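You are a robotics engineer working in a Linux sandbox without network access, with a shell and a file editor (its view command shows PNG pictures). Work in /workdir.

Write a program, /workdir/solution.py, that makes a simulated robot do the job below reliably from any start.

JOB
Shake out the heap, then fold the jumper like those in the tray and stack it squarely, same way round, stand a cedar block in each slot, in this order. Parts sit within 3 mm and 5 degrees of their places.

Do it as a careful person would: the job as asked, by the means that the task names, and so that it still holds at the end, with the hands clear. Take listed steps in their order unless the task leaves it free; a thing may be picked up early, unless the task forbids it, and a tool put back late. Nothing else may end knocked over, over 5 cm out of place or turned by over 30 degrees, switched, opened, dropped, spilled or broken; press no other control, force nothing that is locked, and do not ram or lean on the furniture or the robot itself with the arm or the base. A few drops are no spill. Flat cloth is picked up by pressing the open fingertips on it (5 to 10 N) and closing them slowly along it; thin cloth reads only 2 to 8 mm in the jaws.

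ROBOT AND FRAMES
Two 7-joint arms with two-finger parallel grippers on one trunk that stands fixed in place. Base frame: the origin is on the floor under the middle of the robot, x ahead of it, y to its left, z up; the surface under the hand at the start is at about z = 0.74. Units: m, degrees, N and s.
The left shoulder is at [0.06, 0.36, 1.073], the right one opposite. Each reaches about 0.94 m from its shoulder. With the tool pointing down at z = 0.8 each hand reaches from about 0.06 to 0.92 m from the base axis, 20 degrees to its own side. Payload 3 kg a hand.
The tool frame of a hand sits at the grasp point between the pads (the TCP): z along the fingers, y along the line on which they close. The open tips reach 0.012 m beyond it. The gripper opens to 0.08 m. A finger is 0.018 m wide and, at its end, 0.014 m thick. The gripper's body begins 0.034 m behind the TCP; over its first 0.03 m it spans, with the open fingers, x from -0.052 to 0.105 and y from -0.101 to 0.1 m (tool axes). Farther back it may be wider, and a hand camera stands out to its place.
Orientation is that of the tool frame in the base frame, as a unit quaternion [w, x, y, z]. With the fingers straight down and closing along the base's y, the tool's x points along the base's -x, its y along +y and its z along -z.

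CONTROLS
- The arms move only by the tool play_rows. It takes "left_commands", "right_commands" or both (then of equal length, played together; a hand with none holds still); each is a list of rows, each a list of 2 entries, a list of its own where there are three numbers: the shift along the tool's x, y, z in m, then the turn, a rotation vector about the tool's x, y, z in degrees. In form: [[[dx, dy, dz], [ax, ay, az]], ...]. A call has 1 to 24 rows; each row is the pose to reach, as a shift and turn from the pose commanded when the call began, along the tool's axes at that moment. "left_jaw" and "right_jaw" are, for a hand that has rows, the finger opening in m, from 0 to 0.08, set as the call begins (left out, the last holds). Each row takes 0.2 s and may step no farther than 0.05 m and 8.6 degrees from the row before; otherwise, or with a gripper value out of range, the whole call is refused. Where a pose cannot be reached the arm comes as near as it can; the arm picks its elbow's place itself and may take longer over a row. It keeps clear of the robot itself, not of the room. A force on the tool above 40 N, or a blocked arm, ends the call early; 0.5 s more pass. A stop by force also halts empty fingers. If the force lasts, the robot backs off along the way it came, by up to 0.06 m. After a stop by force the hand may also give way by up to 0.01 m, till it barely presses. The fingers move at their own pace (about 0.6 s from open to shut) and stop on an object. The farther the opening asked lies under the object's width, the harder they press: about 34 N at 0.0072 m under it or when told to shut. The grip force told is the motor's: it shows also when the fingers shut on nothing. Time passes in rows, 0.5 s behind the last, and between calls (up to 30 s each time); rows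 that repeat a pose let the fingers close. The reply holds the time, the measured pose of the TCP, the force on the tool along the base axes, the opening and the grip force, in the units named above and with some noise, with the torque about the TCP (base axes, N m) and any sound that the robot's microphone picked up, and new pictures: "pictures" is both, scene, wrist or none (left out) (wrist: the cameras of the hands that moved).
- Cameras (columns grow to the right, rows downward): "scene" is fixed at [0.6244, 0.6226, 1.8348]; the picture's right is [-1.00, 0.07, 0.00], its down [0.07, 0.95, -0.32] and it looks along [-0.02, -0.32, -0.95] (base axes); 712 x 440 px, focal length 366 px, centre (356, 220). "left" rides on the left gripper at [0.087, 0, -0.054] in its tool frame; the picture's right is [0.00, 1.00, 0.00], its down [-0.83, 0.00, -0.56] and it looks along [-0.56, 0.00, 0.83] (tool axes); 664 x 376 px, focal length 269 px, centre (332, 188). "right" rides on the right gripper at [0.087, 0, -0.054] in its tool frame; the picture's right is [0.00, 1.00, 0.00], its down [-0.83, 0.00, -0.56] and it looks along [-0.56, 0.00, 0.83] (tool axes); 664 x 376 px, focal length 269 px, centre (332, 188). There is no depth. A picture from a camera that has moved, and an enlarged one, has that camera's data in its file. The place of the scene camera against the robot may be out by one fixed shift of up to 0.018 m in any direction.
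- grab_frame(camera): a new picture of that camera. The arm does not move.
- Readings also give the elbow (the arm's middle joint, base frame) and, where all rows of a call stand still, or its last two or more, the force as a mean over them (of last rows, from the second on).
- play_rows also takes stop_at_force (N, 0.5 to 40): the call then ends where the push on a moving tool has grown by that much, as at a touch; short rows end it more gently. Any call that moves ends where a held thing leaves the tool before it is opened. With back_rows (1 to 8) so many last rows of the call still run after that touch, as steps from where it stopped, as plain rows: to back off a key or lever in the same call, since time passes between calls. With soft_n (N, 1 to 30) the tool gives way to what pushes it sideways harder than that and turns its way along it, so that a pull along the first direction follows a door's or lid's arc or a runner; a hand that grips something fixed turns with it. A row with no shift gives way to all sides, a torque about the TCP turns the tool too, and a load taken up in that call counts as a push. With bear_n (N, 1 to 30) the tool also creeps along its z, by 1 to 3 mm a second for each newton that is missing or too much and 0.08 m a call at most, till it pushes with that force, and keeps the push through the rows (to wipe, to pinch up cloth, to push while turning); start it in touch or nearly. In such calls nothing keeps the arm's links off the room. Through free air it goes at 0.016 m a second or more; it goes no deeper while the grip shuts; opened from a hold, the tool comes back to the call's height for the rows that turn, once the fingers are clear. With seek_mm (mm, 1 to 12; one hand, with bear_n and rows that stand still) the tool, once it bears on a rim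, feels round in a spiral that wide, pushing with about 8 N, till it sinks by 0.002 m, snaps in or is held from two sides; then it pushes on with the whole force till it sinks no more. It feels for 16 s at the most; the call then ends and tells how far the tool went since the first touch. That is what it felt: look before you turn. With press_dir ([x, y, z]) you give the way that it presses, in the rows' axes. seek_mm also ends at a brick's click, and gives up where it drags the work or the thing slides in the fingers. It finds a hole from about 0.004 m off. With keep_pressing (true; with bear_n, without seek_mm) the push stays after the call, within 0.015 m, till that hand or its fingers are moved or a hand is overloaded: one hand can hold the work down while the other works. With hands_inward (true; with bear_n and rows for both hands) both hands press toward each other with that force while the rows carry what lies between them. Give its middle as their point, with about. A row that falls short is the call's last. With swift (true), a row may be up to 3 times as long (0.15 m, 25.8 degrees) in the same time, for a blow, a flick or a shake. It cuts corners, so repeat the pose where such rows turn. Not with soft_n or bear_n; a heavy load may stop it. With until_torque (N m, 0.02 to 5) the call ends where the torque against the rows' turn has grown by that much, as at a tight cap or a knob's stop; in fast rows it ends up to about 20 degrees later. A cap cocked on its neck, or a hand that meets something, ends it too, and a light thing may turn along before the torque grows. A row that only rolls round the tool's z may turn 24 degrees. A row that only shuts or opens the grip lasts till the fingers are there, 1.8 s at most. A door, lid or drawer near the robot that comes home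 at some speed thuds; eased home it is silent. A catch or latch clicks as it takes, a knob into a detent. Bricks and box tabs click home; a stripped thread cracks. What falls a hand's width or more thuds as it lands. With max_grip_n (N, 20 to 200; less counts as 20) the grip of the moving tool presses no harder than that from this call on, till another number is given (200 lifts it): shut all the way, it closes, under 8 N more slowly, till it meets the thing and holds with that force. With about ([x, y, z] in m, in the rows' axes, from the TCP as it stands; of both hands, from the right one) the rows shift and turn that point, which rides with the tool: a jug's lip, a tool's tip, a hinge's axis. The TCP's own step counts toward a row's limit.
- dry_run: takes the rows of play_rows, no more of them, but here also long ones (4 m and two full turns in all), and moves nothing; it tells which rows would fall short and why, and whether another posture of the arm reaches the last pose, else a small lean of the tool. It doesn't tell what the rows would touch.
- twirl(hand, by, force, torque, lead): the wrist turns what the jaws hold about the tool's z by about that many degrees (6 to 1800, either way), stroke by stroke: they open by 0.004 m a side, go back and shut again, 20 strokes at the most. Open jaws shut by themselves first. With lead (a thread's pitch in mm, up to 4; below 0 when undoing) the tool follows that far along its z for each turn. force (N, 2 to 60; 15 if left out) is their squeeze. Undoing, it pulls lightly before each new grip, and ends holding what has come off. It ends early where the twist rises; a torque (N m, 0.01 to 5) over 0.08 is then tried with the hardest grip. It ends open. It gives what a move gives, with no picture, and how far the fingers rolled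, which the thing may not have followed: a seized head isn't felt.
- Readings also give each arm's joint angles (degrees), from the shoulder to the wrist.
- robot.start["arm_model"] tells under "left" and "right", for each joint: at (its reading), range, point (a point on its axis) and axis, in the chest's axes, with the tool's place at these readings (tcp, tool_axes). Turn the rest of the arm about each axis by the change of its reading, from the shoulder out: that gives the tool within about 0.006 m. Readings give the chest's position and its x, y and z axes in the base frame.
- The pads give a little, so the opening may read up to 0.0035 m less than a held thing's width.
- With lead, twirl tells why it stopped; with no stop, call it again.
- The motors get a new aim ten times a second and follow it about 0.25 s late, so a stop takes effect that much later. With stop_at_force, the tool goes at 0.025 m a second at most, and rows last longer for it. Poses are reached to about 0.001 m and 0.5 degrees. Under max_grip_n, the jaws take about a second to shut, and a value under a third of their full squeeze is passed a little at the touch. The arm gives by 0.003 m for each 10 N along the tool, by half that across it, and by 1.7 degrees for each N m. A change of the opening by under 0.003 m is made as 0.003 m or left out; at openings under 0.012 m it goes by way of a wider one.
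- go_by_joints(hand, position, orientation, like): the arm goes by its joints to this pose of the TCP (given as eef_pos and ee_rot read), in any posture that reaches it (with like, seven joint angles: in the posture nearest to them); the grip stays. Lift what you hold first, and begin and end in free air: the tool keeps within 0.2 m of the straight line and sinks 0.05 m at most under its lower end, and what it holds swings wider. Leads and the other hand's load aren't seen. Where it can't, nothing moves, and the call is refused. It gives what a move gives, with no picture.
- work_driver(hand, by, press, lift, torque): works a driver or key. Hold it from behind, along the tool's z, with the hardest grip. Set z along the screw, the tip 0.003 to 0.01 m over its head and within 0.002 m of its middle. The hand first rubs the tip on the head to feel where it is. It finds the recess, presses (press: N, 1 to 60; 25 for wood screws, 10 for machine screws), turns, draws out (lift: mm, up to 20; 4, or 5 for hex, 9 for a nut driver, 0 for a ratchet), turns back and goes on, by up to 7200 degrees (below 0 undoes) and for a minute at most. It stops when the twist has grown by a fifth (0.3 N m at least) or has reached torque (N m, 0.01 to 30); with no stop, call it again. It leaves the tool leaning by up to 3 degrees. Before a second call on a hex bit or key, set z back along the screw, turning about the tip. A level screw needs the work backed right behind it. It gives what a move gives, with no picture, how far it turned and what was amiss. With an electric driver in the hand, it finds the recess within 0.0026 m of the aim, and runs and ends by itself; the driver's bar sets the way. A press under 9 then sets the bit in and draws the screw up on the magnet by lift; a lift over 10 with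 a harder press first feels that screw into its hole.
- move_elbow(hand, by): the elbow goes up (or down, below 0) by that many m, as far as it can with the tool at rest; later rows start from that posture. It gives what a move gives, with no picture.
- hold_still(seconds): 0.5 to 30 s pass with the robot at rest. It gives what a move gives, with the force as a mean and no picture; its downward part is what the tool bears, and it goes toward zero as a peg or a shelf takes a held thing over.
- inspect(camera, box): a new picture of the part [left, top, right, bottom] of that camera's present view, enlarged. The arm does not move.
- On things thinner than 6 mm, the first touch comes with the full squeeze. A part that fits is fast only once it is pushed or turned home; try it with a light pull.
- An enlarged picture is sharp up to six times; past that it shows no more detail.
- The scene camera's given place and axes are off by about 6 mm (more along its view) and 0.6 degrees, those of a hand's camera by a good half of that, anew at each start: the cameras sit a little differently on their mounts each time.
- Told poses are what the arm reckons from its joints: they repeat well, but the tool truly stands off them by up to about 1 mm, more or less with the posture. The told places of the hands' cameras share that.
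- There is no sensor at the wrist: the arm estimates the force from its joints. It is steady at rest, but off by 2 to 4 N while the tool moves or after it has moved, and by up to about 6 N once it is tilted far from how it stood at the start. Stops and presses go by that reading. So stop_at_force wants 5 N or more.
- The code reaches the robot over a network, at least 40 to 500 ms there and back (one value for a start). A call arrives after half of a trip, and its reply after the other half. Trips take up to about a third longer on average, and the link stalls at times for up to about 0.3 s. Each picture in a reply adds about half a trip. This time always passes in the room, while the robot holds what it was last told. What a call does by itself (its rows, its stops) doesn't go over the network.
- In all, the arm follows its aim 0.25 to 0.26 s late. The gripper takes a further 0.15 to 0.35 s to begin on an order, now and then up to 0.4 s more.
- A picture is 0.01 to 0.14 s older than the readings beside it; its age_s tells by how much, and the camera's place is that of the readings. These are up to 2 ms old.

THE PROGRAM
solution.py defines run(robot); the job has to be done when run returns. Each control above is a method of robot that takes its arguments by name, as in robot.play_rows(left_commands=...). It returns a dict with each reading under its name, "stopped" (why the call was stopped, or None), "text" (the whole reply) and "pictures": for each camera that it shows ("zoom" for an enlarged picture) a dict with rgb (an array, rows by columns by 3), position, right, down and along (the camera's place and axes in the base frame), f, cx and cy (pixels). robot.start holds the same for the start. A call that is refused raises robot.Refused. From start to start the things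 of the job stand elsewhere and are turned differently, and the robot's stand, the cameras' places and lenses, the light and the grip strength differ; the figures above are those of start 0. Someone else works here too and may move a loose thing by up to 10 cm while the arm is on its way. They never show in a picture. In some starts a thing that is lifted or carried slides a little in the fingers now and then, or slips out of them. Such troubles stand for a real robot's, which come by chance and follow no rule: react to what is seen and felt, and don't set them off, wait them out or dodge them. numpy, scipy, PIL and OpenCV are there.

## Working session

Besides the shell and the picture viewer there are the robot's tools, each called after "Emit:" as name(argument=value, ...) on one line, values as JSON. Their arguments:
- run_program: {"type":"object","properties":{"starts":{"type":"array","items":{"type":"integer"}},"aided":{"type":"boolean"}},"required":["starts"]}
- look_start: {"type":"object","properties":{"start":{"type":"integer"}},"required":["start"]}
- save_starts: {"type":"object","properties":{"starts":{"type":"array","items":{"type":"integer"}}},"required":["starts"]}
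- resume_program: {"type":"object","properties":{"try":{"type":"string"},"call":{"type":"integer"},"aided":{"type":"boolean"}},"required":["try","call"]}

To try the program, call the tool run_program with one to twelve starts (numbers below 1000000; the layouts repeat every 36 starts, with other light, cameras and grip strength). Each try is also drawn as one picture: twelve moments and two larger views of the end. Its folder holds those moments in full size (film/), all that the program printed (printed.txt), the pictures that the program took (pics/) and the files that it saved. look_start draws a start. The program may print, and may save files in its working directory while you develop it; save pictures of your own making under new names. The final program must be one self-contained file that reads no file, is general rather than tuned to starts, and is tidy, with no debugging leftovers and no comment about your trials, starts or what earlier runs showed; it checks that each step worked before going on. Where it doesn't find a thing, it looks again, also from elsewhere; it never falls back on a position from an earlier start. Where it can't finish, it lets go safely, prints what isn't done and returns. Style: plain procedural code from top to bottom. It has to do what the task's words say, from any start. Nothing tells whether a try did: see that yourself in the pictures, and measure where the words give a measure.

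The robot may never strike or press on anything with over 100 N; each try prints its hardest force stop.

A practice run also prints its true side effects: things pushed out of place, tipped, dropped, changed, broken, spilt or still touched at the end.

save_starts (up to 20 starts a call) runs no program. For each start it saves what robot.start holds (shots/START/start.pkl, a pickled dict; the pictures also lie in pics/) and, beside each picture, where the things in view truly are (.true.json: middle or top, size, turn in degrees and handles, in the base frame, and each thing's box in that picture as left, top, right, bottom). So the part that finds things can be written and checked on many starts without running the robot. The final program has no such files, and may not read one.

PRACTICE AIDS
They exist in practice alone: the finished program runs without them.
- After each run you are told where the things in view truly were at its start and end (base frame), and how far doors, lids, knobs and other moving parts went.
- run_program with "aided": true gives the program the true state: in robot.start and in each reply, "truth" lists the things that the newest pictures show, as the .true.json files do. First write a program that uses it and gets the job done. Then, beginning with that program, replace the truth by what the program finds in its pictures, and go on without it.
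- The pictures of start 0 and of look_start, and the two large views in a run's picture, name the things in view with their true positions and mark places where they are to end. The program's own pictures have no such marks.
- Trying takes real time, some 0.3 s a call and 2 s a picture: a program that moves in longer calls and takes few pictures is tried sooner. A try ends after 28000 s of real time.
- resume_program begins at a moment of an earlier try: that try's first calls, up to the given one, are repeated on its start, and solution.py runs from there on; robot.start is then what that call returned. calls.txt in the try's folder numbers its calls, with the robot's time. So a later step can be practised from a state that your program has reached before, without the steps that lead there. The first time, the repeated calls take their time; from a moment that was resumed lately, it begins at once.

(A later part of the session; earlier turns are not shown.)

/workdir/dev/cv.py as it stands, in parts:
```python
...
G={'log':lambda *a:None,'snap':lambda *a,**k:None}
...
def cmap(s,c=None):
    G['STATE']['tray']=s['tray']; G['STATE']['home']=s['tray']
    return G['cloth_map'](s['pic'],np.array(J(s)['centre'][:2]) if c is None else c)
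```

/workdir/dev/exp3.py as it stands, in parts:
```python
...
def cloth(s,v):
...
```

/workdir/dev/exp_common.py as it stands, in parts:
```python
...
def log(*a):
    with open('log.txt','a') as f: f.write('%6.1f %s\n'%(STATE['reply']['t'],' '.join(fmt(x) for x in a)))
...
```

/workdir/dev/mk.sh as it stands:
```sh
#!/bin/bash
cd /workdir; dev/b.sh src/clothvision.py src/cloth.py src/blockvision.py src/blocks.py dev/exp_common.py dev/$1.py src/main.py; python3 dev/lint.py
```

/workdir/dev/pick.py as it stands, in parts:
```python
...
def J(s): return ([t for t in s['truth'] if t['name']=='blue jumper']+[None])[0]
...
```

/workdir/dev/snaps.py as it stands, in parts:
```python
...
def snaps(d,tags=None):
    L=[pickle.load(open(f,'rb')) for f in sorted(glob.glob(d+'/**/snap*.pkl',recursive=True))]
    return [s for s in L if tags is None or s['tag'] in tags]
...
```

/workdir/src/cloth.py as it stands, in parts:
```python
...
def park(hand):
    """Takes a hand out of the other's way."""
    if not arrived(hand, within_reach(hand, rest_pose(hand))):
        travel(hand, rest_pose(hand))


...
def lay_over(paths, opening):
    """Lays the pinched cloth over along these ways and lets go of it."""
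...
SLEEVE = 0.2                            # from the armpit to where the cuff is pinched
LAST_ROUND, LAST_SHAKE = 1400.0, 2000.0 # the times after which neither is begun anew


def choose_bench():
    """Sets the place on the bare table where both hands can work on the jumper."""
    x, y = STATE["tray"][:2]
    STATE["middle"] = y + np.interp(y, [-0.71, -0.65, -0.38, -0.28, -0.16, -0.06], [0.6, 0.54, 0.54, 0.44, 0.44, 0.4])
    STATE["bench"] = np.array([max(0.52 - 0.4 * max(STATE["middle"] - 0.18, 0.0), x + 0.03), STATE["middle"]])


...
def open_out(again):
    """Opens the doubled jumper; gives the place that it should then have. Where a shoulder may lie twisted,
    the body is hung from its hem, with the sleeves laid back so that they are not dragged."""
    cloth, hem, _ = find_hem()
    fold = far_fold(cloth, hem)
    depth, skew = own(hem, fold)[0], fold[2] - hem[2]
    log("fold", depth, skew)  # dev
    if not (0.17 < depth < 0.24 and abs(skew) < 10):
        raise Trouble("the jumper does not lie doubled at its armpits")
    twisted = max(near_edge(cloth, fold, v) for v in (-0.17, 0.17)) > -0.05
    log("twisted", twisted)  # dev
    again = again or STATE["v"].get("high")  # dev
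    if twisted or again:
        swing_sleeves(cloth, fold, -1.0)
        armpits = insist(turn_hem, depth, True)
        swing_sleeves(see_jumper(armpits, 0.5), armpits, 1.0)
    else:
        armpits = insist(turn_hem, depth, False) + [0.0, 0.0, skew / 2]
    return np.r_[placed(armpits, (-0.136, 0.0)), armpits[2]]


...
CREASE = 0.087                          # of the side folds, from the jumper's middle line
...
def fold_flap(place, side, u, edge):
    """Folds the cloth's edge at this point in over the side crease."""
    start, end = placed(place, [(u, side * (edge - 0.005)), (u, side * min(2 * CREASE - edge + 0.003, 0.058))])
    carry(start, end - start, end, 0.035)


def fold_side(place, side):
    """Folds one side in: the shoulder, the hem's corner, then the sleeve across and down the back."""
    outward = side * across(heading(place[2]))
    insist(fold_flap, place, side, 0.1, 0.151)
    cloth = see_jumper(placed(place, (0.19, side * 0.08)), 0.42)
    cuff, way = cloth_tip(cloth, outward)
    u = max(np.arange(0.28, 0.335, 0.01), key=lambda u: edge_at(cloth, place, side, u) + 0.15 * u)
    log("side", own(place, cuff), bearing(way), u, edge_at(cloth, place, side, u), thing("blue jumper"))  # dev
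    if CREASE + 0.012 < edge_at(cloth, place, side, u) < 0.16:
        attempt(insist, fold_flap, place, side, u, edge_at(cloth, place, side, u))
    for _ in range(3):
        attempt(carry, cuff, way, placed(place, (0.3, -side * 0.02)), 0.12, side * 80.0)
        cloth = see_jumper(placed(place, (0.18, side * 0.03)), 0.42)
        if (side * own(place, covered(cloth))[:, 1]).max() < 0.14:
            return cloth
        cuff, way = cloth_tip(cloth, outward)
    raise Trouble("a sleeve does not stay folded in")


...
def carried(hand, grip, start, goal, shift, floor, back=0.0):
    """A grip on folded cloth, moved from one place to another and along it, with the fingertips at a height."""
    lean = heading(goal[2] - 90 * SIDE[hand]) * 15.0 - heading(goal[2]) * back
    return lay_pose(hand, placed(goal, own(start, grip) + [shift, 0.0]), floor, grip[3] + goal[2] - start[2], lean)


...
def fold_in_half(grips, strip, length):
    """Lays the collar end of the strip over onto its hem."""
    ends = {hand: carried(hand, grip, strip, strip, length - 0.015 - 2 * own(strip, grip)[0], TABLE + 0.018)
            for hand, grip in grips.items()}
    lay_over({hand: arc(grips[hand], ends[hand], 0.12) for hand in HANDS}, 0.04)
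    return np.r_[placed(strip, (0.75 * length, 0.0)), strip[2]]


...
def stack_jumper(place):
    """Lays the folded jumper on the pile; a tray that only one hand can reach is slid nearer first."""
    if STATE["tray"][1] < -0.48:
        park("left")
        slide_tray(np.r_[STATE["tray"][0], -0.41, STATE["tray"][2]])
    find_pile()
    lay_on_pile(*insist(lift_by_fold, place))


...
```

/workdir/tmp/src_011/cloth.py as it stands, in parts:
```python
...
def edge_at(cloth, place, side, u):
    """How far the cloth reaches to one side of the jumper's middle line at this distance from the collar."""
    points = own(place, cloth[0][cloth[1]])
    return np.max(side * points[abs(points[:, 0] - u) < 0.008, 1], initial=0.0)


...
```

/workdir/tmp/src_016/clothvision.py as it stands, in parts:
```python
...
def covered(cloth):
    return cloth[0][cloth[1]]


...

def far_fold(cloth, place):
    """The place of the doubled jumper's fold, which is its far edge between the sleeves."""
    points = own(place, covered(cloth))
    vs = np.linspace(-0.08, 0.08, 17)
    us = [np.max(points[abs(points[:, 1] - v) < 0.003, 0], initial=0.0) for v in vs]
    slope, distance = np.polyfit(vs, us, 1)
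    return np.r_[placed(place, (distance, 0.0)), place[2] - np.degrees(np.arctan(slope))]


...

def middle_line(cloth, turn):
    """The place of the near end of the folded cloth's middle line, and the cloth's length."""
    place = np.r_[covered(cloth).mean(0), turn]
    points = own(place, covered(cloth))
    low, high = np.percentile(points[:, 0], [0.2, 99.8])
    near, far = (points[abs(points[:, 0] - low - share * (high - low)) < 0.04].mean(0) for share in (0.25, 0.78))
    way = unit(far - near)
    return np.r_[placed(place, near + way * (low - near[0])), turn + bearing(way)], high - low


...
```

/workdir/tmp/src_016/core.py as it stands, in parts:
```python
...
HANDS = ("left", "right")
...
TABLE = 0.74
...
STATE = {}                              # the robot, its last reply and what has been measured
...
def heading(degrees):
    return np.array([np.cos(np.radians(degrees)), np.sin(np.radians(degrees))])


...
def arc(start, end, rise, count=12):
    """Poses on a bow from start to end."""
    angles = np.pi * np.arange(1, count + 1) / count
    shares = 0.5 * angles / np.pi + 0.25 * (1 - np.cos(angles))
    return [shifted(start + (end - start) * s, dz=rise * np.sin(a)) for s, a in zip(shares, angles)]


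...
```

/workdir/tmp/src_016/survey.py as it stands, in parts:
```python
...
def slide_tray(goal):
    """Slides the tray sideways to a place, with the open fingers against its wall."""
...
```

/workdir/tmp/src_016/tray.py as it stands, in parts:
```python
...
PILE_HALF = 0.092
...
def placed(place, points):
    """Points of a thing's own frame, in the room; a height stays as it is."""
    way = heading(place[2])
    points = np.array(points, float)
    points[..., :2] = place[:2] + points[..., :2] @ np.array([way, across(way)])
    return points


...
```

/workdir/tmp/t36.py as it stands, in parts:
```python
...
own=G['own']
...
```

```bash
cd /workdir && cp -r src tmp/src_017 && python3 - <<'EOF'
import re
p='src/cloth.py'; s=open(p).read()
def rep(a,b):
    global s
    assert s.count(a)==1,(s.count(a),a)
    s=s.replace(a,b)
# 1 bench
rep('''    """Sets the place on the bare table where both hands can work on the jumper."""
    x, y = STATE["tray"][:2]
    STATE["middle"] = y + np.interp(y, [-0.71, -0.65, -0.38, -0.28, -0.16, -0.06], [0.6, 0.54, 0.54, 0.44, 0.44, 0.4])
''','''    """Sets the place on the bare table where both hands can work on the jumper. It is never
    straight ahead, where the forearms would meet with the hands side by side."""
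    x, y = STATE["tray"][:2]
    if y < FAR_TRAY:
        STATE["middle"] = np.clip(-0.1, y + 0.4, y + 0.6)
    else:
        STATE["middle"] = max(y + np.interp(y, [-0.38, -0.28, -0.16, -0.06], [0.54, 0.44, 0.44, 0.4]), 0.115)
''')
rep('''LAST_ROUND, LAST_SHAKE = 1400.0, 2000.0 # the times after which neither is begun anew
''','''FAR_TRAY = -0.485                       # a tray farther to the right is beyond the left hand's reach
LAST_ROUND = 1300.0                     # the time after which the folding is not begun anew
LAST_SHAKE = 1600.0                     # the same for the shaking
''')
rep('''    if STATE["tray"][1] < -0.48:
        park("left")
        slide_tray(np.r_[STATE["tray"][0], -0.41, STATE["tray"][2]])
''','''    if STATE["tray"][1] < FAR_TRAY:
        park("left")
        slide_tray(np.r_[STATE["tray"][0], -0.45, STATE["tray"][2]])
''')
# 2 fold in half
rep('''    """Lays the collar end of the strip over onto its hem."""
    ends = {hand: carried(hand, grip, strip, strip, length - 0.015 - 2 * own(strip, grip)[0], TABLE + 0.018)
            for hand, grip in grips.items()}
    lay_over({hand: arc(grips[hand], ends[hand], 0.12) for hand in HANDS}, 0.04)
''','''    """Lays the collar end of the strip over onto its hem; a leaning hand pulls farther, so it stops short."""
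    paths = {}
    for hand, grip in grips.items():
        shift = length - 0.015 - 2 * own(strip, grip)[0]
        lean = carried(hand, grip, strip, strip, shift, TABLE + 0.018)[4:] @ heading(strip[2])
        paths[hand] = arc(grip, carried(hand, grip, strip, strip, shift - 0.0007 * lean, TABLE + 0.018), 0.12)
    lay_over(paths, 0.04)
''')
# 4 creases
rep('''    start, end = placed(place, [(u, side * (edge - 0.005)), (u, side * min(2 * CREASE - edge + 0.003, 0.058))])
''','''    crease = CREASE + np.interp(u, [0.1, 0.28], [0.003 + 0.002 * side, -0.004])
    start, end = placed(place, [(u, side * (edge - 0.005)), (u, side * min(2 * crease - edge + 0.003, 0.058))])
''')
rep('''    if CREASE + 0.012 < edge_at(cloth, place, side, u) < 0.16:''','''    if CREASE + 0.006 < edge_at(cloth, place, side, u) < 0.16:''')
open(p,'w').write(s)
EOF
cat tmp/t36.py; cat tmp/t31.py; cat dev/cv.py; ls runs/017_start39 | head -80; grep -n "" runs/017_start39/log.txt | cut -c1-260 | head -60
```

```text
# tilt of the half fold against the hands' poses; and the end geometry
import sys; sys.path.insert(0,'/workdir/dev')
from cv import *
import re
own=G['own']
def arr(l,k=0): return np.array(eval(re.findall(r'\[[^\[\]]*\]',l)[k]))
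T=lambda l:float(l.split()[0])
for run in sys.argv[1:]:
  for d in sorted(glob.glob(f'/workdir/runs/{run}_start*')):
    L=snaps(d); txt=open(d+'/log.txt').read().split('\n'); tr=open(d+'/trace.txt').read().split('\n')
    for i,l in enumerate(txt):
        if ' pack [' not in l: continue
        last=lambda k:[x for x in txt[:i] if k in x][-1]
        place=arr(last(' flat ')); sl=last(' strip '); strip=np.r_[G['placed'](place,arr(sl)),place[2]+float(sl.split('] ')[1].split()[0])]; length=float(sl.split('] ')[1].split()[1])
        near=lambda t,tag='see_jumper':min((s for s in L if s['tag']==tag),key=lambda s:abs(s['t']-t))
        c=cmap(near(T(l))); P=own(strip,G['covered'](c)); vs=np.linspace(-0.07,0.07,15)
        k,b=np.polyfit(vs,[P[abs(P[:,1]-v)<0.003,0].min() for v in vs],1)
        t2=[x for x in tr if x and T(sl)<float(x.split()[1])<T(l)]
        a=[x for x in t2 if 'set_jaws<pinch<take_sh' in x][-1]; e=[x for x in t2 if 'set_jaws<let_go<lay_over' in x][-1]
        ps=lambda x:[np.array(eval(m)) for m in re.findall(r'\| [lr] (\[[^\]]*\])',x)]
        A,E=ps(a),ps(e); w=re.findall(r' w([\d.]+)',a)
        c0=cmap(near(T(sl))); P0=own(strip,G['covered'](c0)); hem=[P0[abs(P0[:,1]-v)<0.005,0].max() for v in (0.06,-0.06)]
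        j0=J(near(T(sl))); 
        S=[s for s in L if s['tag']=='stack_faults' and T(l)<s['t']<T(l)+70]; end=''
        if S:
            s=S[0]; j=J(s); p=max([t for t in s['truth'] if t['name']=='folded jumper'],key=lambda t:t['centre'][2]); pl=np.r_[p['centre'][:2],(p['yaw']+45)%90-46]
            C=own(pl,np.array(j['corners'])); q=lambda sx,sy:np.rint(1000*C[np.argmax(C@[sx,sy])]).astype(int).tolist()
            end='neck %s FL %s FR %s NL %s NR %s'%(np.rint(1000*own(pl,j['neck'])).astype(int).tolist(),q(1,1),q(1,-1),q(-1,1),q(-1,-1))
        print(d[-11:].strip('/').ljust(11),'%4d'%T(l),'tilt %5.1f'%-np.degrees(np.arctan(k)),'mid %3d'%(1000*(b-length/2)),'pack %5.1f'%(arr(l)[2]-strip[2]),'gu',[int(1000*own(strip,p)[0]) for p in A],'w',[round(1000*float(x),1) for x in w],'Rlean %2d z%3d'%(E[1][4:]@G['heading'](strip[2]),1000*(E[1][2]-.74)),'Llean %2d'%(E[0][4:]@G['heading'](strip[2])),'hemd %3d'%(1000*(hem[1]-hem[0])),'nv %3d'%(1000*own(strip,j0['neck'])[1]),end)
# per round: fitted place vs true neck/shoulders; strip edges left/right about the true axis; stage by stage
import sys; sys.path.insert(0,'/workdir/dev')
from cv import *
import re
own=G['own']
def arr(l,k=0): return np.array(eval(re.findall(r'\[[^\[\]]*\]',l)[k]))
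US=(0.03,0.05,0.08,0.12,0.16,0.2,0.25,0.3,0.33)
for run in sys.argv[1:]:
  for d in sorted(glob.glob(f'/workdir/runs/{run}_start*')):
    L=snaps(d); txt=open(d+'/log.txt').read().split('\n')
    for i,l in enumerate(txt):
        if ' strip ' not in l: continue
        t=float(l.split()[0]); fl=[x for x in txt[:i] if ' flat ' in x][-1]; place=arr(fl); tf=float(fl.split()[0])
        s0=min((s for s in L if s['tag']=='see_jumper'),key=lambda s:abs(s['t']-tf)); s1=min((s for s in L if s['tag']=='see_jumper'),key=lambda s:abs(s['t']-t))
        j0,j1=J(s0),J(s1)
        mm=lambda p:np.rint(1000*own(place,np.array(p))).astype(int).tolist()
        c=cmap(s1); c0=cmap(s0)
        e=lambda c,side:' '.join('%3d'%round(1000*G['edge_at'](c,place,side,u)) for u in US)
        P=own(place,G['covered'](c0)); hemu=[int(1000*P[abs(P[:,1]-v)<0.005,0].max()) for v in (0.09,0,-0.09)]
        print(d[-11:],int(tf),'neck',mm(j0['neck']),'->',mm(j1['neck']),'sh',mm(j0['own_corners'][2:]),'hem',hemu,'| L',e(c,1),'| R',e(c,-1))
# offline access to the vision code
import sys; sys.path.insert(0,'/workdir/dev')
from pick import *
G={'log':lambda *a:None,'snap':lambda *a,**k:None}
for f in ('core','tray','survey','clothvision'): exec(open(f'/workdir/src/{f}.py').read(),G)
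def cmap(s,c=None):
    G['STATE']['tray']=s['tray']; G['STATE']['home']=s['tray']
    return G['cloth_map'](s['pic'],np.array(J(s)['centre'][:2]) if c is None else c)
calls.txt
film
film.png
log.txt
pics
printed.txt
snap001_find_tray.pkl
snap002_find_tray.pkl
snap003_find_tray.pkl
snap004_find_tray.pkl
snap005_see_jumper.pkl
snap006_see_jumper.pkl
snap007_drape.pkl
snap008_see_jumper.pkl
snap009_see_jumper.pkl
snap010_see_jumper.pkl
snap011_shake_out.pkl
snap012_see_jumper.pkl
snap013_see_jumper.pkl
snap014_see_jumper.pkl
snap015_see_jumper.pkl
snap016_see_jumper.pkl
snap017_check_tray.pkl
snap018_see_jumper.pkl
snap019_stack_faults.pkl
snap020_overhang.pkl
snap021_overhang.pkl
snap022_overhang.pkl
snap023_overhang.pkl
snap024_see_jumper.pkl
snap025_see_jumper.pkl
snap026_see_jumper.pkl
snap027_see_jumper.pkl
snap028_see_jumper.pkl
snap029_check_tray.pkl
snap030_see_jumper.pkl
snap031_see_jumper.pkl
snap032_see_jumper.pkl
snap033_see_jumper.pkl
snap034_see_jumper.pkl
snap035_drape.pkl
snap036_see_jumper.pkl
snap037_see_jumper.pkl
snap038_see_jumper.pkl
snap039_see_jumper.pkl
snap040_shake_out.pkl
snap041_see_jumper.pkl
snap042_drape.pkl
snap043_see_jumper.pkl
snap044_see_jumper.pkl
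snap045_see_jumper.pkl
snap046_see_jumper.pkl
snap047_shake_out.pkl
snap048_see_jumper.pkl
snap049_see_jumper.pkl
snap050_see_jumper.pkl
snap051_see_jumper.pkl
snap052_see_jumper.pkl
snap053_check_tray.pkl
snap054_see_jumper.pkl
snap055_stack_faults.pkl
snap056_overhang.pkl
snap057_overhang.pkl
snap058_overhang.pkl
snap059_overhang.pkl
snap060_empty_slots.pkl
snap061_find_blocks.pkl
snap062_find_blocks.pkl
snap063_pick_block.pkl
snap064_measure_hold.pkl
snap065_empty_slots.pkl
snap066_pick_block.pkl
snap067_find_blocks.pkl
snap068_find_blocks.pkl
snap069_pick_block.pkl
snap070_measure_hold.pkl
snap071_empty_slots.pkl
snap072_find_blocks.pkl
snap073_find_blocks.pkl
snap074_pick_block.pkl
1:  11.4 tray [0.4306, -0.3548, -0.1193] 318 [0.4325, -0.3595, 0.0873] [-0.0008, 0.0014, -0.0015, -0.0015, -0.0078, -0.0038] 541
2:  11.4 bench [0.52, 0.16] {}
3:  28.7 pinch {left: [-0.0002, 0.0014, 0.0003]} [0.003]
4:  28.7 end [0.7531, 0.3033] -110.4965 [0.7531, 0.3033, 0.752, 69.5035, 0.0, 0.0]
5:  43.8 far end [0.0249, -0.166] -85.0195 [{name: blue jumper, centre: [0.5290, 0.2990, 0.8150], corners: [[0.4900, 0.5270, 1.0730], [0.5370, -0.0180, 0.7540], [0.5650, -0.0030, 0.7430], [0.5360, 0.5300, 1.0470]], top_z: 1.0910, own_corners: [[0.4900, 0.5270,
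6:  55.1 pinch {right: [0.0014, 0.0024, 0.0047]} [0.0036]
7:  78.6 hem [0.364, 0.146, 0.0] 0.2440 [{name: blue jumper, centre: [0.5330, 0.1470, 0.7460], corners: [[0.3630, 0.0260, 0.7510], [0.6280, -0.1840, 0.7450], [0.7160, 0.4740, 0.7490], [0.3630, 0.2780, 0.7420]], top_z: 0.7680, own_corners: [[0.7150, 0.4740, 0.7
8:  78.6 fold 0.2124 0.2528
9:  78.6 twisted False
10:  79.7 hem [0.364, 0.147, 0.0] 0.2420 [{name: blue jumper, centre: [0.5330, 0.1470, 0.7460], corners: [[0.3630, 0.0260, 0.7510], [0.6280, -0.1840, 0.7450], [0.7160, 0.4740, 0.7490], [0.3630, 0.2780, 0.7420]], top_z: 0.7680, own_corners: [[0.7150, 0.4740, 0.
11:  90.0 pinch {left: [0.0004, -0.001, 0.0027], right: [0.001, 0.0014, 0.0021]} [0.0026, 0.003]
12: 105.6 flat [0.4634, 0.1147, 5.7519] [0.005, -0.032] 5.6255 [0.0019, 0.0024] [0.0022, 0.0025] [{name: blue jumper, centre: [0.6270, 0.1380, 0.7440], corners: [[0.5050, 0.3180, 0.7410], [0.6210, -0.1950, 0.7450], [0.8060, 0.0310, 0.7490], [0.6830, 0.4880, 0.
13: 108.0 seam [0.0010, [0.011, 0.016]]
14: 120.3 pinch {left: [0.0016, -0.0004, 0.0027]} [0.004]
15: 127.0 side [0.2063, 0.2443] 69.5102 0.3300 0.1209 [{name: blue jumper, centre: [0.6230, 0.1110, 0.7460], corners: [[0.4540, 0.0830, 0.7460], [0.6210, -0.1950, 0.7450], [0.7930, 0.2100, 0.7410], [0.6240, 0.3980, 0.7470]], top_z: 0.7800, own_corners: [[0.662
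16: 133.7 pinch {left: [0.0008, -0.0007, 0.0031]} [0.0026]
17: 145.9 pinch {left: [0.0001, -0.0003, 0.0024]} [0.0033]
18: 166.2 pinch {left: [0.0004, -0.0006, 0.0028]} [0.0036]
19: 172.7 side [0.1035, -0.2308] -105.1282 0.3300 0.0887 [{name: blue jumper, centre: [0.6340, 0.1110, 0.7490], corners: [[0.4720, 0.1890, 0.7460], [0.5770, -0.1090, 0.7420], [0.8090, 0.0650, 0.7560], [0.7900, 0.2310, 0.7440]], top_z: 0.7850, own_corners: [[0.
20: 179.2 pinch {left: [0.0011, -0.0009, 0.0027]} [0.0026]
21: 189.2 tuck 0.0924 -1.0000 0.0600 [167.0, 171.0, 169.0, 169.0, 170.0, 170.0, 170.0, 172.0, 174.0, 175.0, 177.0, 180.0, 181.0, 182.0, 182.0, 181.0, 177.0, 174.0, 173.0, 168.0] [{name: blue jumper, centre: [0.6480, 0.1360, 0.7500], corners: [[0.4720, 0.1890, 
22: 190.5 strip [-0.0037, -0.0103] 2.3593 0.3508 [165.0, 169.0, 170.0, 169.0, 169.0, 170.0, 170.0, 172.0, 173.0, 175.0, 175.0, 178.0, 179.0, 181.0, 181.0, 181.0, 179.0, 176.0, 172.0, 171.0]
23: 203.4 pinch {left: [0.003, -0.0027, 0.0037], right: [0.0011, 0.0031, 0.0019]} [0.004, 0.0036]
24: 218.5 check tray [0.4325, -0.3595, 0.159] 319 [0.4055, -0.3565, 0.0]
25: 218.5 pile [0.4055, -0.3565, 0.0] [{name: folded jumper, centre: [0.4060, -0.3580, 0.7860], size: [0.1840, 0.1830, 0.0260], yaw: -89.0000, tilt: 0, foot_top_z: [0.7740, 0.7990]}, {name: folded jumper, centre: [0.4030, -0.3590, 0.7610], size: [0.1840, 0.183
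26: 224.1 pack [0.7151, 0.1402, 9.4623] [0.1687, 0.1858] 0.9229 [{name: blue jumper, centre: [0.7000, 0.1420, 0.7570], corners: [[0.6190, 0.2130, 0.7660], [0.6560, 0.0460, 0.7590], [0.7910, 0.0660, 0.7530], [0.7660, 0.2320, 0.7490]], top_z: 0.7870, own_corners
27: 238.6 pinch {left: [0.0035, -0.0029, 0.0104], right: [0.0024, 0.0068, 0.0059]} [0.0129, 0.0122]
28: 271.4 stack 0.0698 0.0170 -0.0260 0.0131 [-0.0020, 0.0000, 0.0040, -0.0000] [{name: blue jumper, centre: [0.3800, -0.3520, 0.8140], corners: [[0.3090, -0.2690, 0.8300], [0.3150, -0.4430, 0.8140], [0.4790, -0.4440, 0.8070], [0.4870, -0.2660, 0.8000]], top_z
29: 271.4 round 0 [its collar does not show in the middle]
30: 291.3 attempt find_jumper the jumper is not to be seen
31: 296.0 check tray [0.4323, -0.3594, 0.1157] 319 [0.3946, -0.3533, 0.971]
32: 310.8 pinch {right: [-0.0013, 0.0, 0.0077]} [0.0056]
33: 354.0 pinch {left: [0.0003, 0.0004, 0.0017]} [0.002]
34: 354.0 end [0.5521, 0.0768] -63.9691 [0.5521, 0.0768, 0.752, -63.9691, 0.0, 0.0]
35: 356.4 trouble stopped in row 9 (left hand): the held thing left the tool
36: 383.4 pinch {left: [0.0008, 0.0004, 0.0042]} [0.0046]
37: 383.4 end [0.5506, 0.0027] -108.2215 [0.5506, 0.0027, 0.752, 56.7785, 0.0, 0.0]
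38: 398.5 far end [-0.0485, -0.1848] -84.3746 [{name: blue jumper, centre: [0.4830, 0.3000, 0.8100], corners: [[0.4840, 0.5220, 1.0460], [0.4660, -0.0360, 0.7540], [0.4830, -0.0370, 0.7430], [0.5080, 0.5300, 1.0510]], top_z: 1.0800, own_corners: [[0.4860, 0.00
39: 405.9 pinch {right: [0.001, 0.002, 0.004]} [0.0036]
40: 428.4 hem [0.346, 0.168, -2.8624] 0.2403 [{name: blue jumper, centre: [0.5210, 0.1700, 0.7470], corners: [[0.3520, 0.2950, 0.7420], [0.3380, 0.0480, 0.7430], [0.6600, -0.1710, 0.7480], [0.6660, 0.4740, 0.7590]], top_z: 0.7670, own_corners: [[0.6540, -0.155
41: 428.4 fold 0.2104 0.4755
42: 428.4 twisted False
43: 428.4 swing [0.0967, 0.3143] 51.1003 [-0.12, 0.307]
44: 435.5 pinch {left: [-0.0002, 0.0002, 0.0054]} [0.003]
45: 441.0 swing [0.1162, -0.3181] -47.6597 [-0.12, -0.307]
46: 452.0 pinch {right: [0.0007, 0.0013, 0.0043]} [0.004]
47: 464.5 hem [0.349, 0.166, -2.3859] 0.2402 [{name: blue jumper, centre: [0.4810, 0.1710, 0.7470], corners: [[0.4460, 0.4720, 0.7560], [0.4070, -0.1420, 0.7430], [0.5220, -0.1110, 0.7420], [0.5470, 0.4320, 0.7430]], top_z: 0.7660, own_corners: [[0.4230, -0.15
48: 475.7 pinch {left: [0.0004, 0.0005, 0.0025], right: [0.0008, 0.0012, 0.0024]} [0.003, 0.0026]
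49: 493.7 swing [-0.1533, 0.1922] 137.1345 [0.12, 0.307]
50: 501.8 pinch {left: [0.0009, 0.0, 0.0074]} [0.0033]
51: 507.6 swing [-0.1388, -0.214] -118.3419 [0.12, -0.307]
52: 516.3 pinch {left: [-0.0001, -0.0004, 0.0039]} [0.0043]
53: 525.1 flat [0.4683, 0.16, 0.134] [0.027, -0.001] 2.5199 [0.0037, 0.0027] [0.0019, 0.0021] [{name: blue jumper, centre: [0.6320, 0.1620, 0.7470], corners: [[0.4570, 0.2130, 0.7420], [0.6730, -0.1690, 0.7530], [0.7870, 0.0350, 0.7540], [0.6790, 0.4620, 0.745
54: 527.6 seam [0.0763, [-0.011, -0.005]]
55: 537.5 pinch {left: [0.0051, -0.001, 0.0036]} [0.0033]
56: 537.5 end [0.6909, -0.1638] -44.1222 [0.6866, -0.1638, 0.7544, 0.8778, 20.9975, 0.3217]
57: 552.9 far end [0.0732, -0.1885] -104.1322 [{name: blue jumper, centre: [0.5350, 0.2790, 0.8040], corners: [[0.4870, 0.5380, 1.0570], [0.5640, -0.0330, 0.7520], [0.6210, -0.0390, 0.7550], [0.5130, 0.5410, 1.0500]], top_z: 1.0780, own_corners: [[0.4930, 0.54
58: 559.3 pinch {right: [0.0008, 0.0011, 0.0042]} [0.0033]
59: 583.3 hem [0.345, 0.15, 2.2724] 0.2522 [{name: blue jumper, centre: [0.5190, 0.1550, 0.7460], corners: [[0.3380, 0.2830, 0.7420], [0.3460, 0.0280, 0.7450], [0.6620, -0.1670, 0.7440], [0.6670, 0.5070, 0.7420]], top_z: 0.7650, own_corners: [[0.6500, 0.5080, 
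60: 583.3 fold 0.2152 -0.0256
```

```bash
cd /workdir && python3 - <<'EOF'
p='src/clothvision.py'; s=open(p).read()
def rep(a,b):
    global s
    assert s.count(a)==1,(s.count(a),a)
    s=s.replace(a,b)
rep('''def far_fold(cloth, place):
    """The place of the doubled jumper's fold, which is its far edge between the sleeves."""
    points = own(place, covered(cloth))
    vs = np.linspace(-0.08, 0.08, 17)
''','''def far_edge(cloth, place, half=0.08):
    """The place of the cloth's far edge, by its part on both sides of a place's middle line."""
    points = own(place, covered(cloth))
    vs = np.linspace(-half, half, 17)
''')
rep('''def middle_line(cloth, turn):''','''def square_on_fold(cloth, turn):
    """The place of a square like the pile's that has the fold of the folded jumper as its near edge."""
    fold = far_edge(cloth, np.r_[covered(cloth).mean(0), turn + 180], 0.065)
    aside = np.mean([side * edge_at(cloth, fold, side, u) for side in (1.0, -1.0) for u in (-0.03, -0.05)])
    return np.r_[placed(fold, (0.004 - PILE_HALF, aside)), fold[2] - 180]


def middle_line(cloth, turn):''')
open(p,'w').write(s)
p='src/cloth.py'; s=open(p).read()
s=s.replace('far_fold(','far_edge(')
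open(p,'w').write(s)
EOF
cat > tmp/t38.py <<'EOF'
# pack frame: box against fold-line, with the outcome on the pile; flat state: hem direction against the axis
import sys; sys.path.insert(0,'/workdir/dev')
from cv import *
import re
own=G['own']
def arr(l,k=0): return np.array(eval(re.findall(r'\[[^\[\]]*\]',l)[k]))
T=lambda l:float(l.split()[0])
for run in sys.argv[1:]:
  for d in sorted(glob.glob(f'/workdir/runs/{run}_start*')):
    L=snaps(d); txt=open(d+'/log.txt').read().split('\n')
    near=lambda t,tag='see_jumper':min((s for s in L if s['tag']==tag),key=lambda s:abs(s['t']-t))
    for i,l in enumerate(txt):
        if ' flat [' in l:
            place=arr(l); c=cmap(near(T(l))); e=G['far_edge'](c,place); e2=G['far_edge'](c,place,0.1)
            nxt=[x for x in txt[i+1:] if x][:2]
            print(d[-11:].strip('/').ljust(11),'%4d'%T(l),'FLAT hem turn %5.1f %5.1f len %3d'%(e[2]-place[2],e2[2]-place[2],1000*own(place,e)[0]),'sh',arr(l,2),'fl',arr(l,3),nxt[0][:40])
        if ' pack [' not in l: continue
        pack=arr(l); c=cmap(near(T(l))); sq=G['square_on_fold'](c,pack[2])
        S=[s for s in L if s['tag']=='stack_faults' and T(l)<s['t']<T(l)+70]; end=''
        if S:
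            s=S[0]; j=J(s); p=max([t for t in s['truth'] if t['name']=='folded jumper'],key=lambda t:t['centre'][2]); pl=np.r_[p['centre'][:2],(p['yaw']+45)%90-46]
            C=own(pl,np.array(j['corners'])); q=lambda sx,sy:np.rint(1000*C[np.argmax(C@[sx,sy])]).astype(int).tolist()
            end='neck %s FL %s FR %s NL %s NR %s'%(np.rint(1000*own(pl,j['neck'])).astype(int).tolist(),q(1,1),q(1,-1),q(-1,1),q(-1,-1))
        print(d[-11:].strip('/').ljust(11),'%4d'%T(l),'   PACK new-old',np.rint(1000*own(pack,sq)).astype(int),'%5.1f'%(sq[2]-pack[2]),'size',np.rint(1000*arr(l,1)).astype(int),end)
EOF
python3 tmp/t38.py 016 017 > tmp/o38.txt; grep PACK tmp/o38.txt; grep FLAT tmp/o38.txt
```

```text
016_start0   443    PACK new-old [-3 -1]  -1.5 size [187 189] neck [75, -8] FL [77, 91] FR [56, -98] NL [-81, 86] NR [-103, -97]
016_start17  325    PACK new-old [0 2]   3.1 size [181 190] neck [72, 4] FL [71, 89] FR [70, -99] NL [-93, 87] NR [-82, -93]
016_start2   326    PACK new-old [ 2 -3]  -5.2 size [179 210] neck [36, 23] FL [39, 80] FR [-6, -104] NL [-122, 90] NR [-141, -86]
016_start20  456    PACK new-old [ 0 -1]  -1.3 size [180 204] neck [69, -40] FL [87, 87] FR [106, -79] NL [-70, 92] NR [-76, -104]
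016_start21  400    PACK new-old [ 8 -5]  -8.2 size [175 192] neck [97, 11] FL [90, 91] FR [79, -72] NL [-64, 99] NR [-77, -81]
016_start22  318    PACK new-old [0 1]   2.0 size [183 193] neck [68, 12] FL [95, 82] FR [75, -99] NL [-82, 90] NR [-86, -91]
016_start25  496    PACK new-old [12  3]   5.7 size [166 200] neck [58, 28] FL [95, 93] FR [91, -81] NL [-92, 84] NR [-64, -93]
016_start26  233    PACK new-old [-4  0]  -1.0 size [186 199] neck [72, 2] FL [79, 83] FR [54, -95] NL [-89, 95] NR [-97, -89]
016_start34  337    PACK new-old [4 2]   0.5 size [172 182] neck [83, 2] FL [81, 79] FR [76, -104] NL [-89, 75] NR [-82, -95]
017_start39  224    PACK new-old [6 3]   2.1 size [169 186] neck [65, 23] FL [81, 92] FR [73, -86] NL [-97, 89] NR [-91, -85]
017_start39  802    PACK new-old [ 1 -2]  -0.7 size [178 194] neck [68, 2] FL [69, 92] FR [61, -76] NL [-92, 97] NR [-94, -95]
017_start40  229    PACK new-old [3 4]   6.0 size [178 200] neck [75, 9] FL [85, 86] FR [81, -104] NL [-89, 82] NR [-71, -99]
017_start42  212    PACK new-old [0 3]   1.9 size [180 188] neck [67, 15] FL [80, 85] FR [69, -99] NL [-95, 75] NR [-92, -87]
017_start43  324    PACK new-old [2 0]  -0.1 size [176 191] neck [68, 8] FL [82, 70] FR [62, -88] NL [-93, 83] NR [-89, -99]
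017_start48  426    PACK new-old [-2  2]   1.1 size [184 193] neck [74, -9] FL [67, 82] FR [61, -104] NL [-91, 88] NR [-96, -94]
017_start54  362    PACK new-old [-22  -1]   0.7 size [222 180] neck [20, -42] FL [99, 79] FR [57, -112] NL [-100, 75] NR [-108, -70]
017_start55  403    PACK new-old [3 5]   0.6 size [174 208] neck [56, 40] FL [86, 84] FR [58, -109] NL [-88, 85] NR [-94, -89]
017_start56  301    PACK new-old [4 3]  -1.4 size [173 197] neck [71, 24] FL [95, 92] FR [66, -98] NL [-84, 93] NR [-89, -77]
017_start56  737    PACK new-old [ 5 -1]   2.1 size [170 194] neck [79, 17] FL [89, 103] FR [90, -96] NL [-80, 85] NR [-72, -92]
017_start59  251    PACK new-old [-3  0]   0.2 size [185 216] neck [77, 3] FL [38, 92] FR [43, -113] NL [-107, 90] NR [-103, -103]
017_start59  749    PACK new-old [-8 -1]  -1.3 size [194 195] neck [64, 10] FL [58, 87] FR [64, -80] NL [-99, 90] NR [-109, -94]
017_start61  257    PACK new-old [2 1]  -0.7 size [175 198] neck [68, -1] FL [80, 96] FR [83, -81] NL [-89, 85] NR [-90, -87]
017_start61  765    PACK new-old [ 3 -1]   3.0 size [176 195] neck [69, -4] FL [82, 87] FR [79, -101] NL [-91, 79] NR [-88, -94]
017_start67  217    PACK new-old [1 2]  -0.9 size [178 198] neck [66, -1] FL [84, 83] FR [57, -112] NL [-83, 95] NR [-99, -74]
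017_start67  661    PACK new-old [3 3]   1.9 size [176 217] neck [73, -5] FL [78, 87] FR [65, -118] NL [-86, 90] NR [-85, -100]
017_start69  286    PACK new-old [ 2 -1]  -0.3 size [176 204] neck [62, 7] FL [88, 68] FR [60, -101] NL [-90, 102] NR [-103, -93]
016_start0   298 FLAT hem turn   0.4   0.3 len 353 sh [0.0008 0.0027] fl [0.0045 0.0053]  300.9 seam [0.0009, [0.019, 0.009]]
016_start17  189 FLAT hem turn  -0.1  -0.3 len 358 sh [0.0017 0.0012] fl [0.0019 0.0015]  192.6 seam [0.0021, [0.01, 0.014]]
016_start2   182 FLAT hem turn  -7.9  -7.7 len 353 sh [0.0015 0.0024] fl [0.0016 0.0016]  185.3 seam [-0.0042, [0.007, 0.01]]
016_start20  320 FLAT hem turn  -1.5  -1.3 len 343 sh [0.0023 0.0041] fl [0.0023 0.003 ]  323.2 seam [-0.0005, [0.015, 0.016]]
016_start21  219 FLAT hem turn  -5.8  -5.4 len 351 sh [0.0012 0.0019] fl [0.0023 0.0016]  222.0 seam [-0.0038, [0.01, 0.019]]
016_start22  193 FLAT hem turn  -2.6  -2.7 len 363 sh [0.0009 0.0011] fl [0.0027 0.0022]  196.2 seam [0.0010, [0.008, 0.018]]
016_start25  362 FLAT hem turn  -7.1  -6.6 len 316 sh [0.0017 0.0014] fl [0.0025 0.0026]  364.5 seam [0.0025, [0.005, 0.016]]
016_start26  108 FLAT hem turn  -3.0  -2.7 len 367 sh [0.0012 0.0014] fl [0.0034 0.0015]  110.9 seam [0.0006, [-0.002, 0.011]]
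016_start31  424 FLAT hem turn  -3.9  -3.9 len 343 sh [0.0036 0.0023] fl [0.0017 0.0017]  427.3 seam [0.0921, [-0.005, 0.003]]
016_start34  205 FLAT hem turn   0.9   0.5 len 355 sh [0.0013 0.0009] fl [0.0025 0.0011]  208.2 seam [-0.0041, [0.012, 0.015]]
017_start39  105 FLAT hem turn  -0.9  -1.3 len 338 sh [0.0019 0.0024] fl [0.0022 0.0025]  108.0 seam [0.0010, [0.011, 0.016]]
017_start39  525 FLAT hem turn  -7.1  -6.0 len 331 sh [0.0037 0.0027] fl [0.0019 0.0021]  527.6 seam [0.0763, [-0.011, -0.005]]
017_start39  684 FLAT hem turn  -0.2   0.4 len 358 sh [0.0021 0.0017] fl [0.0016 0.0013]  686.7 seam [-0.0009, [0.016, 0.011]]
017_start40  107 FLAT hem turn  -1.6  -1.5 len 367 sh [0.0034 0.0027] fl [0.0031 0.0031]  110.2 seam [-0.0027, [0.011, 0.011]]
017_start42  112 FLAT hem turn  -0.2  -0.2 len 366 sh [0.0013 0.0018] fl [0.0036 0.0025]  114.8 seam [-0.0025, [0.011, 0.015]]
017_start43  187 FLAT hem turn  -1.6  -1.5 len 327 sh [0.0016 0.0011] fl [0.0026 0.0017]  189.7 seam [-0.0003, [0.014, 0.017]]
017_start48  284 FLAT hem turn   1.9   2.5 len 344 sh [0.001  0.0014] fl [0.0009 0.0021]  287.5 seam [0.0023, [0.004, 0.007]]
017_start54  205 FLAT hem turn  -2.5  -2.1 len 348 sh [0.0031 0.0043] fl [0.0018 0.0021]  207.7 seam [0.0017, [-0.01, 0.011]]
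017_start54  744 FLAT hem turn   0.7   0.6 len 345 sh [0.0021 0.0039] fl [0.0013 0.0022]  747.1 seam [0.0065, [0.011, 0.005]]
017_start55  274 FLAT hem turn  -8.8  -7.0 len 342 sh [0.0043 0.001 ] fl [0.0034 0.0017]  277.1 seam [-0.0044, [0.007, 0.005]]
017_start55  871 FLAT hem turn  11.4   9.2 len 347 sh [0.0034 0.001 ] fl [0.0022 0.0009]  874.0 seam [-0.0053, [-0.019, 0.012]]
017_start56  192 FLAT hem turn   1.0   1.2 len 356 sh [0.0016 0.0009] fl [0.0022 0.0015]  194.9 seam [0.0020, [0.008, 0.015]]
017_start56  623 FLAT hem turn   1.6   1.7 len 358 sh [0.0014 0.0008] fl [0.0012 0.0009]  625.9 seam [-0.0005, [-0.001, -0.012]]
017_start59  115 FLAT hem turn   0.5   1.1 len 344 sh [0.0014 0.0025] fl [0.0018 0.0013]  118.1 seam [-0.0012, [-0.013, 0.015]]
017_start59  609 FLAT hem turn  -3.4  -3.4 len 362 sh [0.0013 0.0023] fl [0.0017 0.0015]  612.2 seam [0.0008, [0.016, 0.011]]
017_start61  118 FLAT hem turn  -4.5  -4.1 len 364 sh [0.0009 0.0019] fl [0.0013 0.0022]  121.7 seam [0.0014, [0.004, 0.018]]
017_start61  632 FLAT hem turn  -1.8  -1.9 len 363 sh [0.0012 0.0014] fl [0.0015 0.0015]  635.0 seam [-0.0032, [-0.002, 0.002]]
017_start67  102 FLAT hem turn  -3.5  -3.8 len 364 sh [0.0008 0.0012] fl [0.0027 0.0017]  105.2 seam [-0.0032, [0.011, 0.018]]
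017_start67  534 FLAT hem turn  -2.7  -2.5 len 356 sh [0.0008 0.0019] fl [0.0021 0.002 ]  536.8 seam [-0.0024, [-0.003, 0.012]]
017_start69  110 FLAT hem turn  -2.8  -3.2 len 338 sh [0.0018 0.0017] fl [0.002  0.0011]  113.4 seam [0.0020, [0.013, -0.013]]
```

```bash
cd /workdir && python3 - <<'EOF'
import re,numpy as np
rows=[]
for l in open('tmp/o38.txt'):
    if 'PACK' not in l or 'neck' not in l: continue
    g=re.findall(r'\[([^\[\]]*)\]',l); A=[np.array([float(x) for x in re.split(r'[ ,]+',s.strip())]) for s in g]
    d=A[0]; ang=float(l.split('] ')[1].split()[0]); neck=A[2]; C=np.array(A[3:7])
    out=[]
    for w in (0,0.5,1):
        a=np.radians(w*ang); R=np.array([[np.cos(a),np.sin(a)],[-np.sin(a),np.cos(a)]])
        P=(C-w*d)@R.T; n=(neck-w*d)@R.T
        over=(abs(P)-92).max(); near=np.degrees(np.arctan2(P[3,0]-P[2,0],P[2,1]-P[3,1])); side=np.degrees(np.arctan2((P[0,1]+P[1,1]-P[2,1]-P[3,1])/2,(P[0,0]+P[1,0]-P[2,0]-P[3,0])/2))
        out.append((over,near,side,n[1]))
    rows.append(out); print(l[:17],' | '.join('over %3d near %5.1f side %5.1f neck %3d'%o for o in out))
rows=np.array(rows); print(np.sqrt((rows**2).mean(0)).round(1)); print(np.median(abs(rows),0).round(1)); print(rows.mean(0).round(1))
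EOF
```

```text
016_start0   443  over  11 near  -6.9 side   0.7 neck  -8 | over   8 near  -6.1 side   1.5 neck  -6 | over   6 near  -5.4 side   2.2 neck  -4
016_start17  325  over   7 near   3.5 side  -0.7 neck   4 | over   9 near   1.9 side  -2.3 neck   1 | over  12 near   0.4 side  -3.8 neck  -1
016_start2   326  over  49 near  -6.2 side  -5.4 neck  23 | over  46 near  -3.6 side  -2.8 neck  26 | over  42 near  -1.0 side  -0.2 neck  28
016_start20  456  over  14 near  -1.8 side   3.4 neck -40 | over  14 near  -1.1 side   4.0 neck -38 | over  15 near  -0.5 side   4.7 neck -37
016_start21  400  over   7 near  -4.1 side   0.2 neck  11 | over   7 near  -0.0 side   4.3 neck  20 | over  14 near   4.1 side   8.4 neck  28
016_start22  318  over   7 near  -1.3 side  -2.7 neck  12 | over   8 near  -2.3 side  -3.7 neck  10 | over  10 near  -3.3 side  -4.7 neck   8
016_start25  496  over   3 near   9.0 side   3.5 neck  28 | over   1 near   6.1 side   0.7 neck  23 | over   3 near   3.3 side  -2.2 neck  20
016_start26  233  over   5 near  -2.5 side  -3.2 neck   2 | over   2 near  -2.0 side  -2.7 neck   2 | over   1 near  -1.5 side  -2.2 neck   3
016_start34  337  over  12 near   2.4 side  -0.9 neck   2 | over  13 near   2.1 side  -1.1 neck   0 | over  14 near   1.9 side  -1.4 neck   0
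017_start39  224  over   5 near   2.0 side   0.3 neck  23 | over   6 near   0.9 side  -0.7 neck  20 | over   8 near  -0.1 side  -1.8 neck  17
017_start39  802  over   5 near  -0.6 side   2.5 neck   2 | over   5 near  -0.2 side   2.9 neck   3 | over   5 near   0.1 side   3.2 neck   4
017_start40  229  over  12 near   5.7 side  -0.2 neck   9 | over  18 near   2.7 side  -3.2 neck   3 | over  23 near  -0.3 side  -6.2 neck  -2
017_start42  212  over   7 near   1.1 side  -0.3 neck  15 | over   9 near   0.1 side  -1.3 neck  12 | over  12 near  -0.8 side  -2.2 neck   9
017_start43  324  over   7 near   1.3 side  -0.4 neck   8 | over   7 near   1.3 side  -0.3 neck   8 | over   7 near   1.4 side  -0.3 neck   8
017_start48  426  over  12 near  -1.6 side  -2.9 neck  -9 | over  13 near  -2.1 side  -3.5 neck -10 | over  15 near  -2.7 side  -4.0 neck -12
017_start54  362  over  20 near  -3.2 side  -6.0 neck -42 | over  19 near  -3.5 side  -6.3 neck -41 | over  29 near  -3.9 side  -6.7 neck -41
017_start55  403  over  17 near  -2.0 side  -3.7 neck  40 | over  19 near  -2.3 side  -4.0 neck  37 | over  22 near  -2.6 side  -4.3 neck  34
017_start56  301  over   6 near  -1.7 side  -3.8 neck  24 | over   6 near  -1.0 side  -3.1 neck  23 | over   7 near  -0.3 side  -2.4 neck  22
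017_start56  737  over  11 near   2.6 side   2.4 neck  17 | over   9 near   1.5 side   1.4 neck  16 | over   8 near   0.5 side   0.3 neck  15
017_start59  251  over  21 near   1.2 side  -1.6 neck   3 | over  21 near   1.1 side  -1.7 neck   2 | over  21 near   1.0 side  -1.8 neck   2
017_start59  749  over  17 near  -3.1 side   1.9 neck  10 | over  11 near  -2.5 side   2.6 neck  11 | over   6 near  -1.8 side   3.2 neck  12
017_start61  257  over   4 near  -0.3 side   2.8 neck  -1 | over   3 near   0.0 side   3.2 neck  -1 | over   3 near   0.4 side   3.5 neck  -1
017_start61  765  over   9 near   1.0 side   0.2 neck  -4 | over  10 near  -0.5 side  -1.3 neck  -5 | over  11 near  -2.0 side  -2.8 neck  -6
017_start67  217  over  20 near  -5.4 side  -8.8 neck  -1 | over  20 near  -5.0 side  -8.3 neck  -1 | over  21 near  -4.5 side  -7.9 neck  -1
017_start67  661  over  26 near   0.3 side  -3.8 neck  -5 | over  28 near  -0.6 side  -4.8 neck  -7 | over  30 near  -1.6 side  -5.7 neck -10
017_start69  286  over  11 near  -3.8 side  -7.0 neck   7 | over  11 near  -3.7 side  -6.9 neck   7 | over  12 near  -3.5 side  -6.7 neck   8
[[15.6  3.6  3.5 18.3]
 [15.9  2.7  3.6 17.9]
 [17.2  2.4  4.2 17.9]]
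[[11.   2.2  2.6  9. ]
 [10.2  2.   2.8  9.2]
 [12.4  1.5  3.2  9.2]]
[[12.5 -0.6 -1.3  5. ]
 [13.  -0.7 -1.4  4.5]
 [14.3 -0.9 -1.6  4. ]]
```

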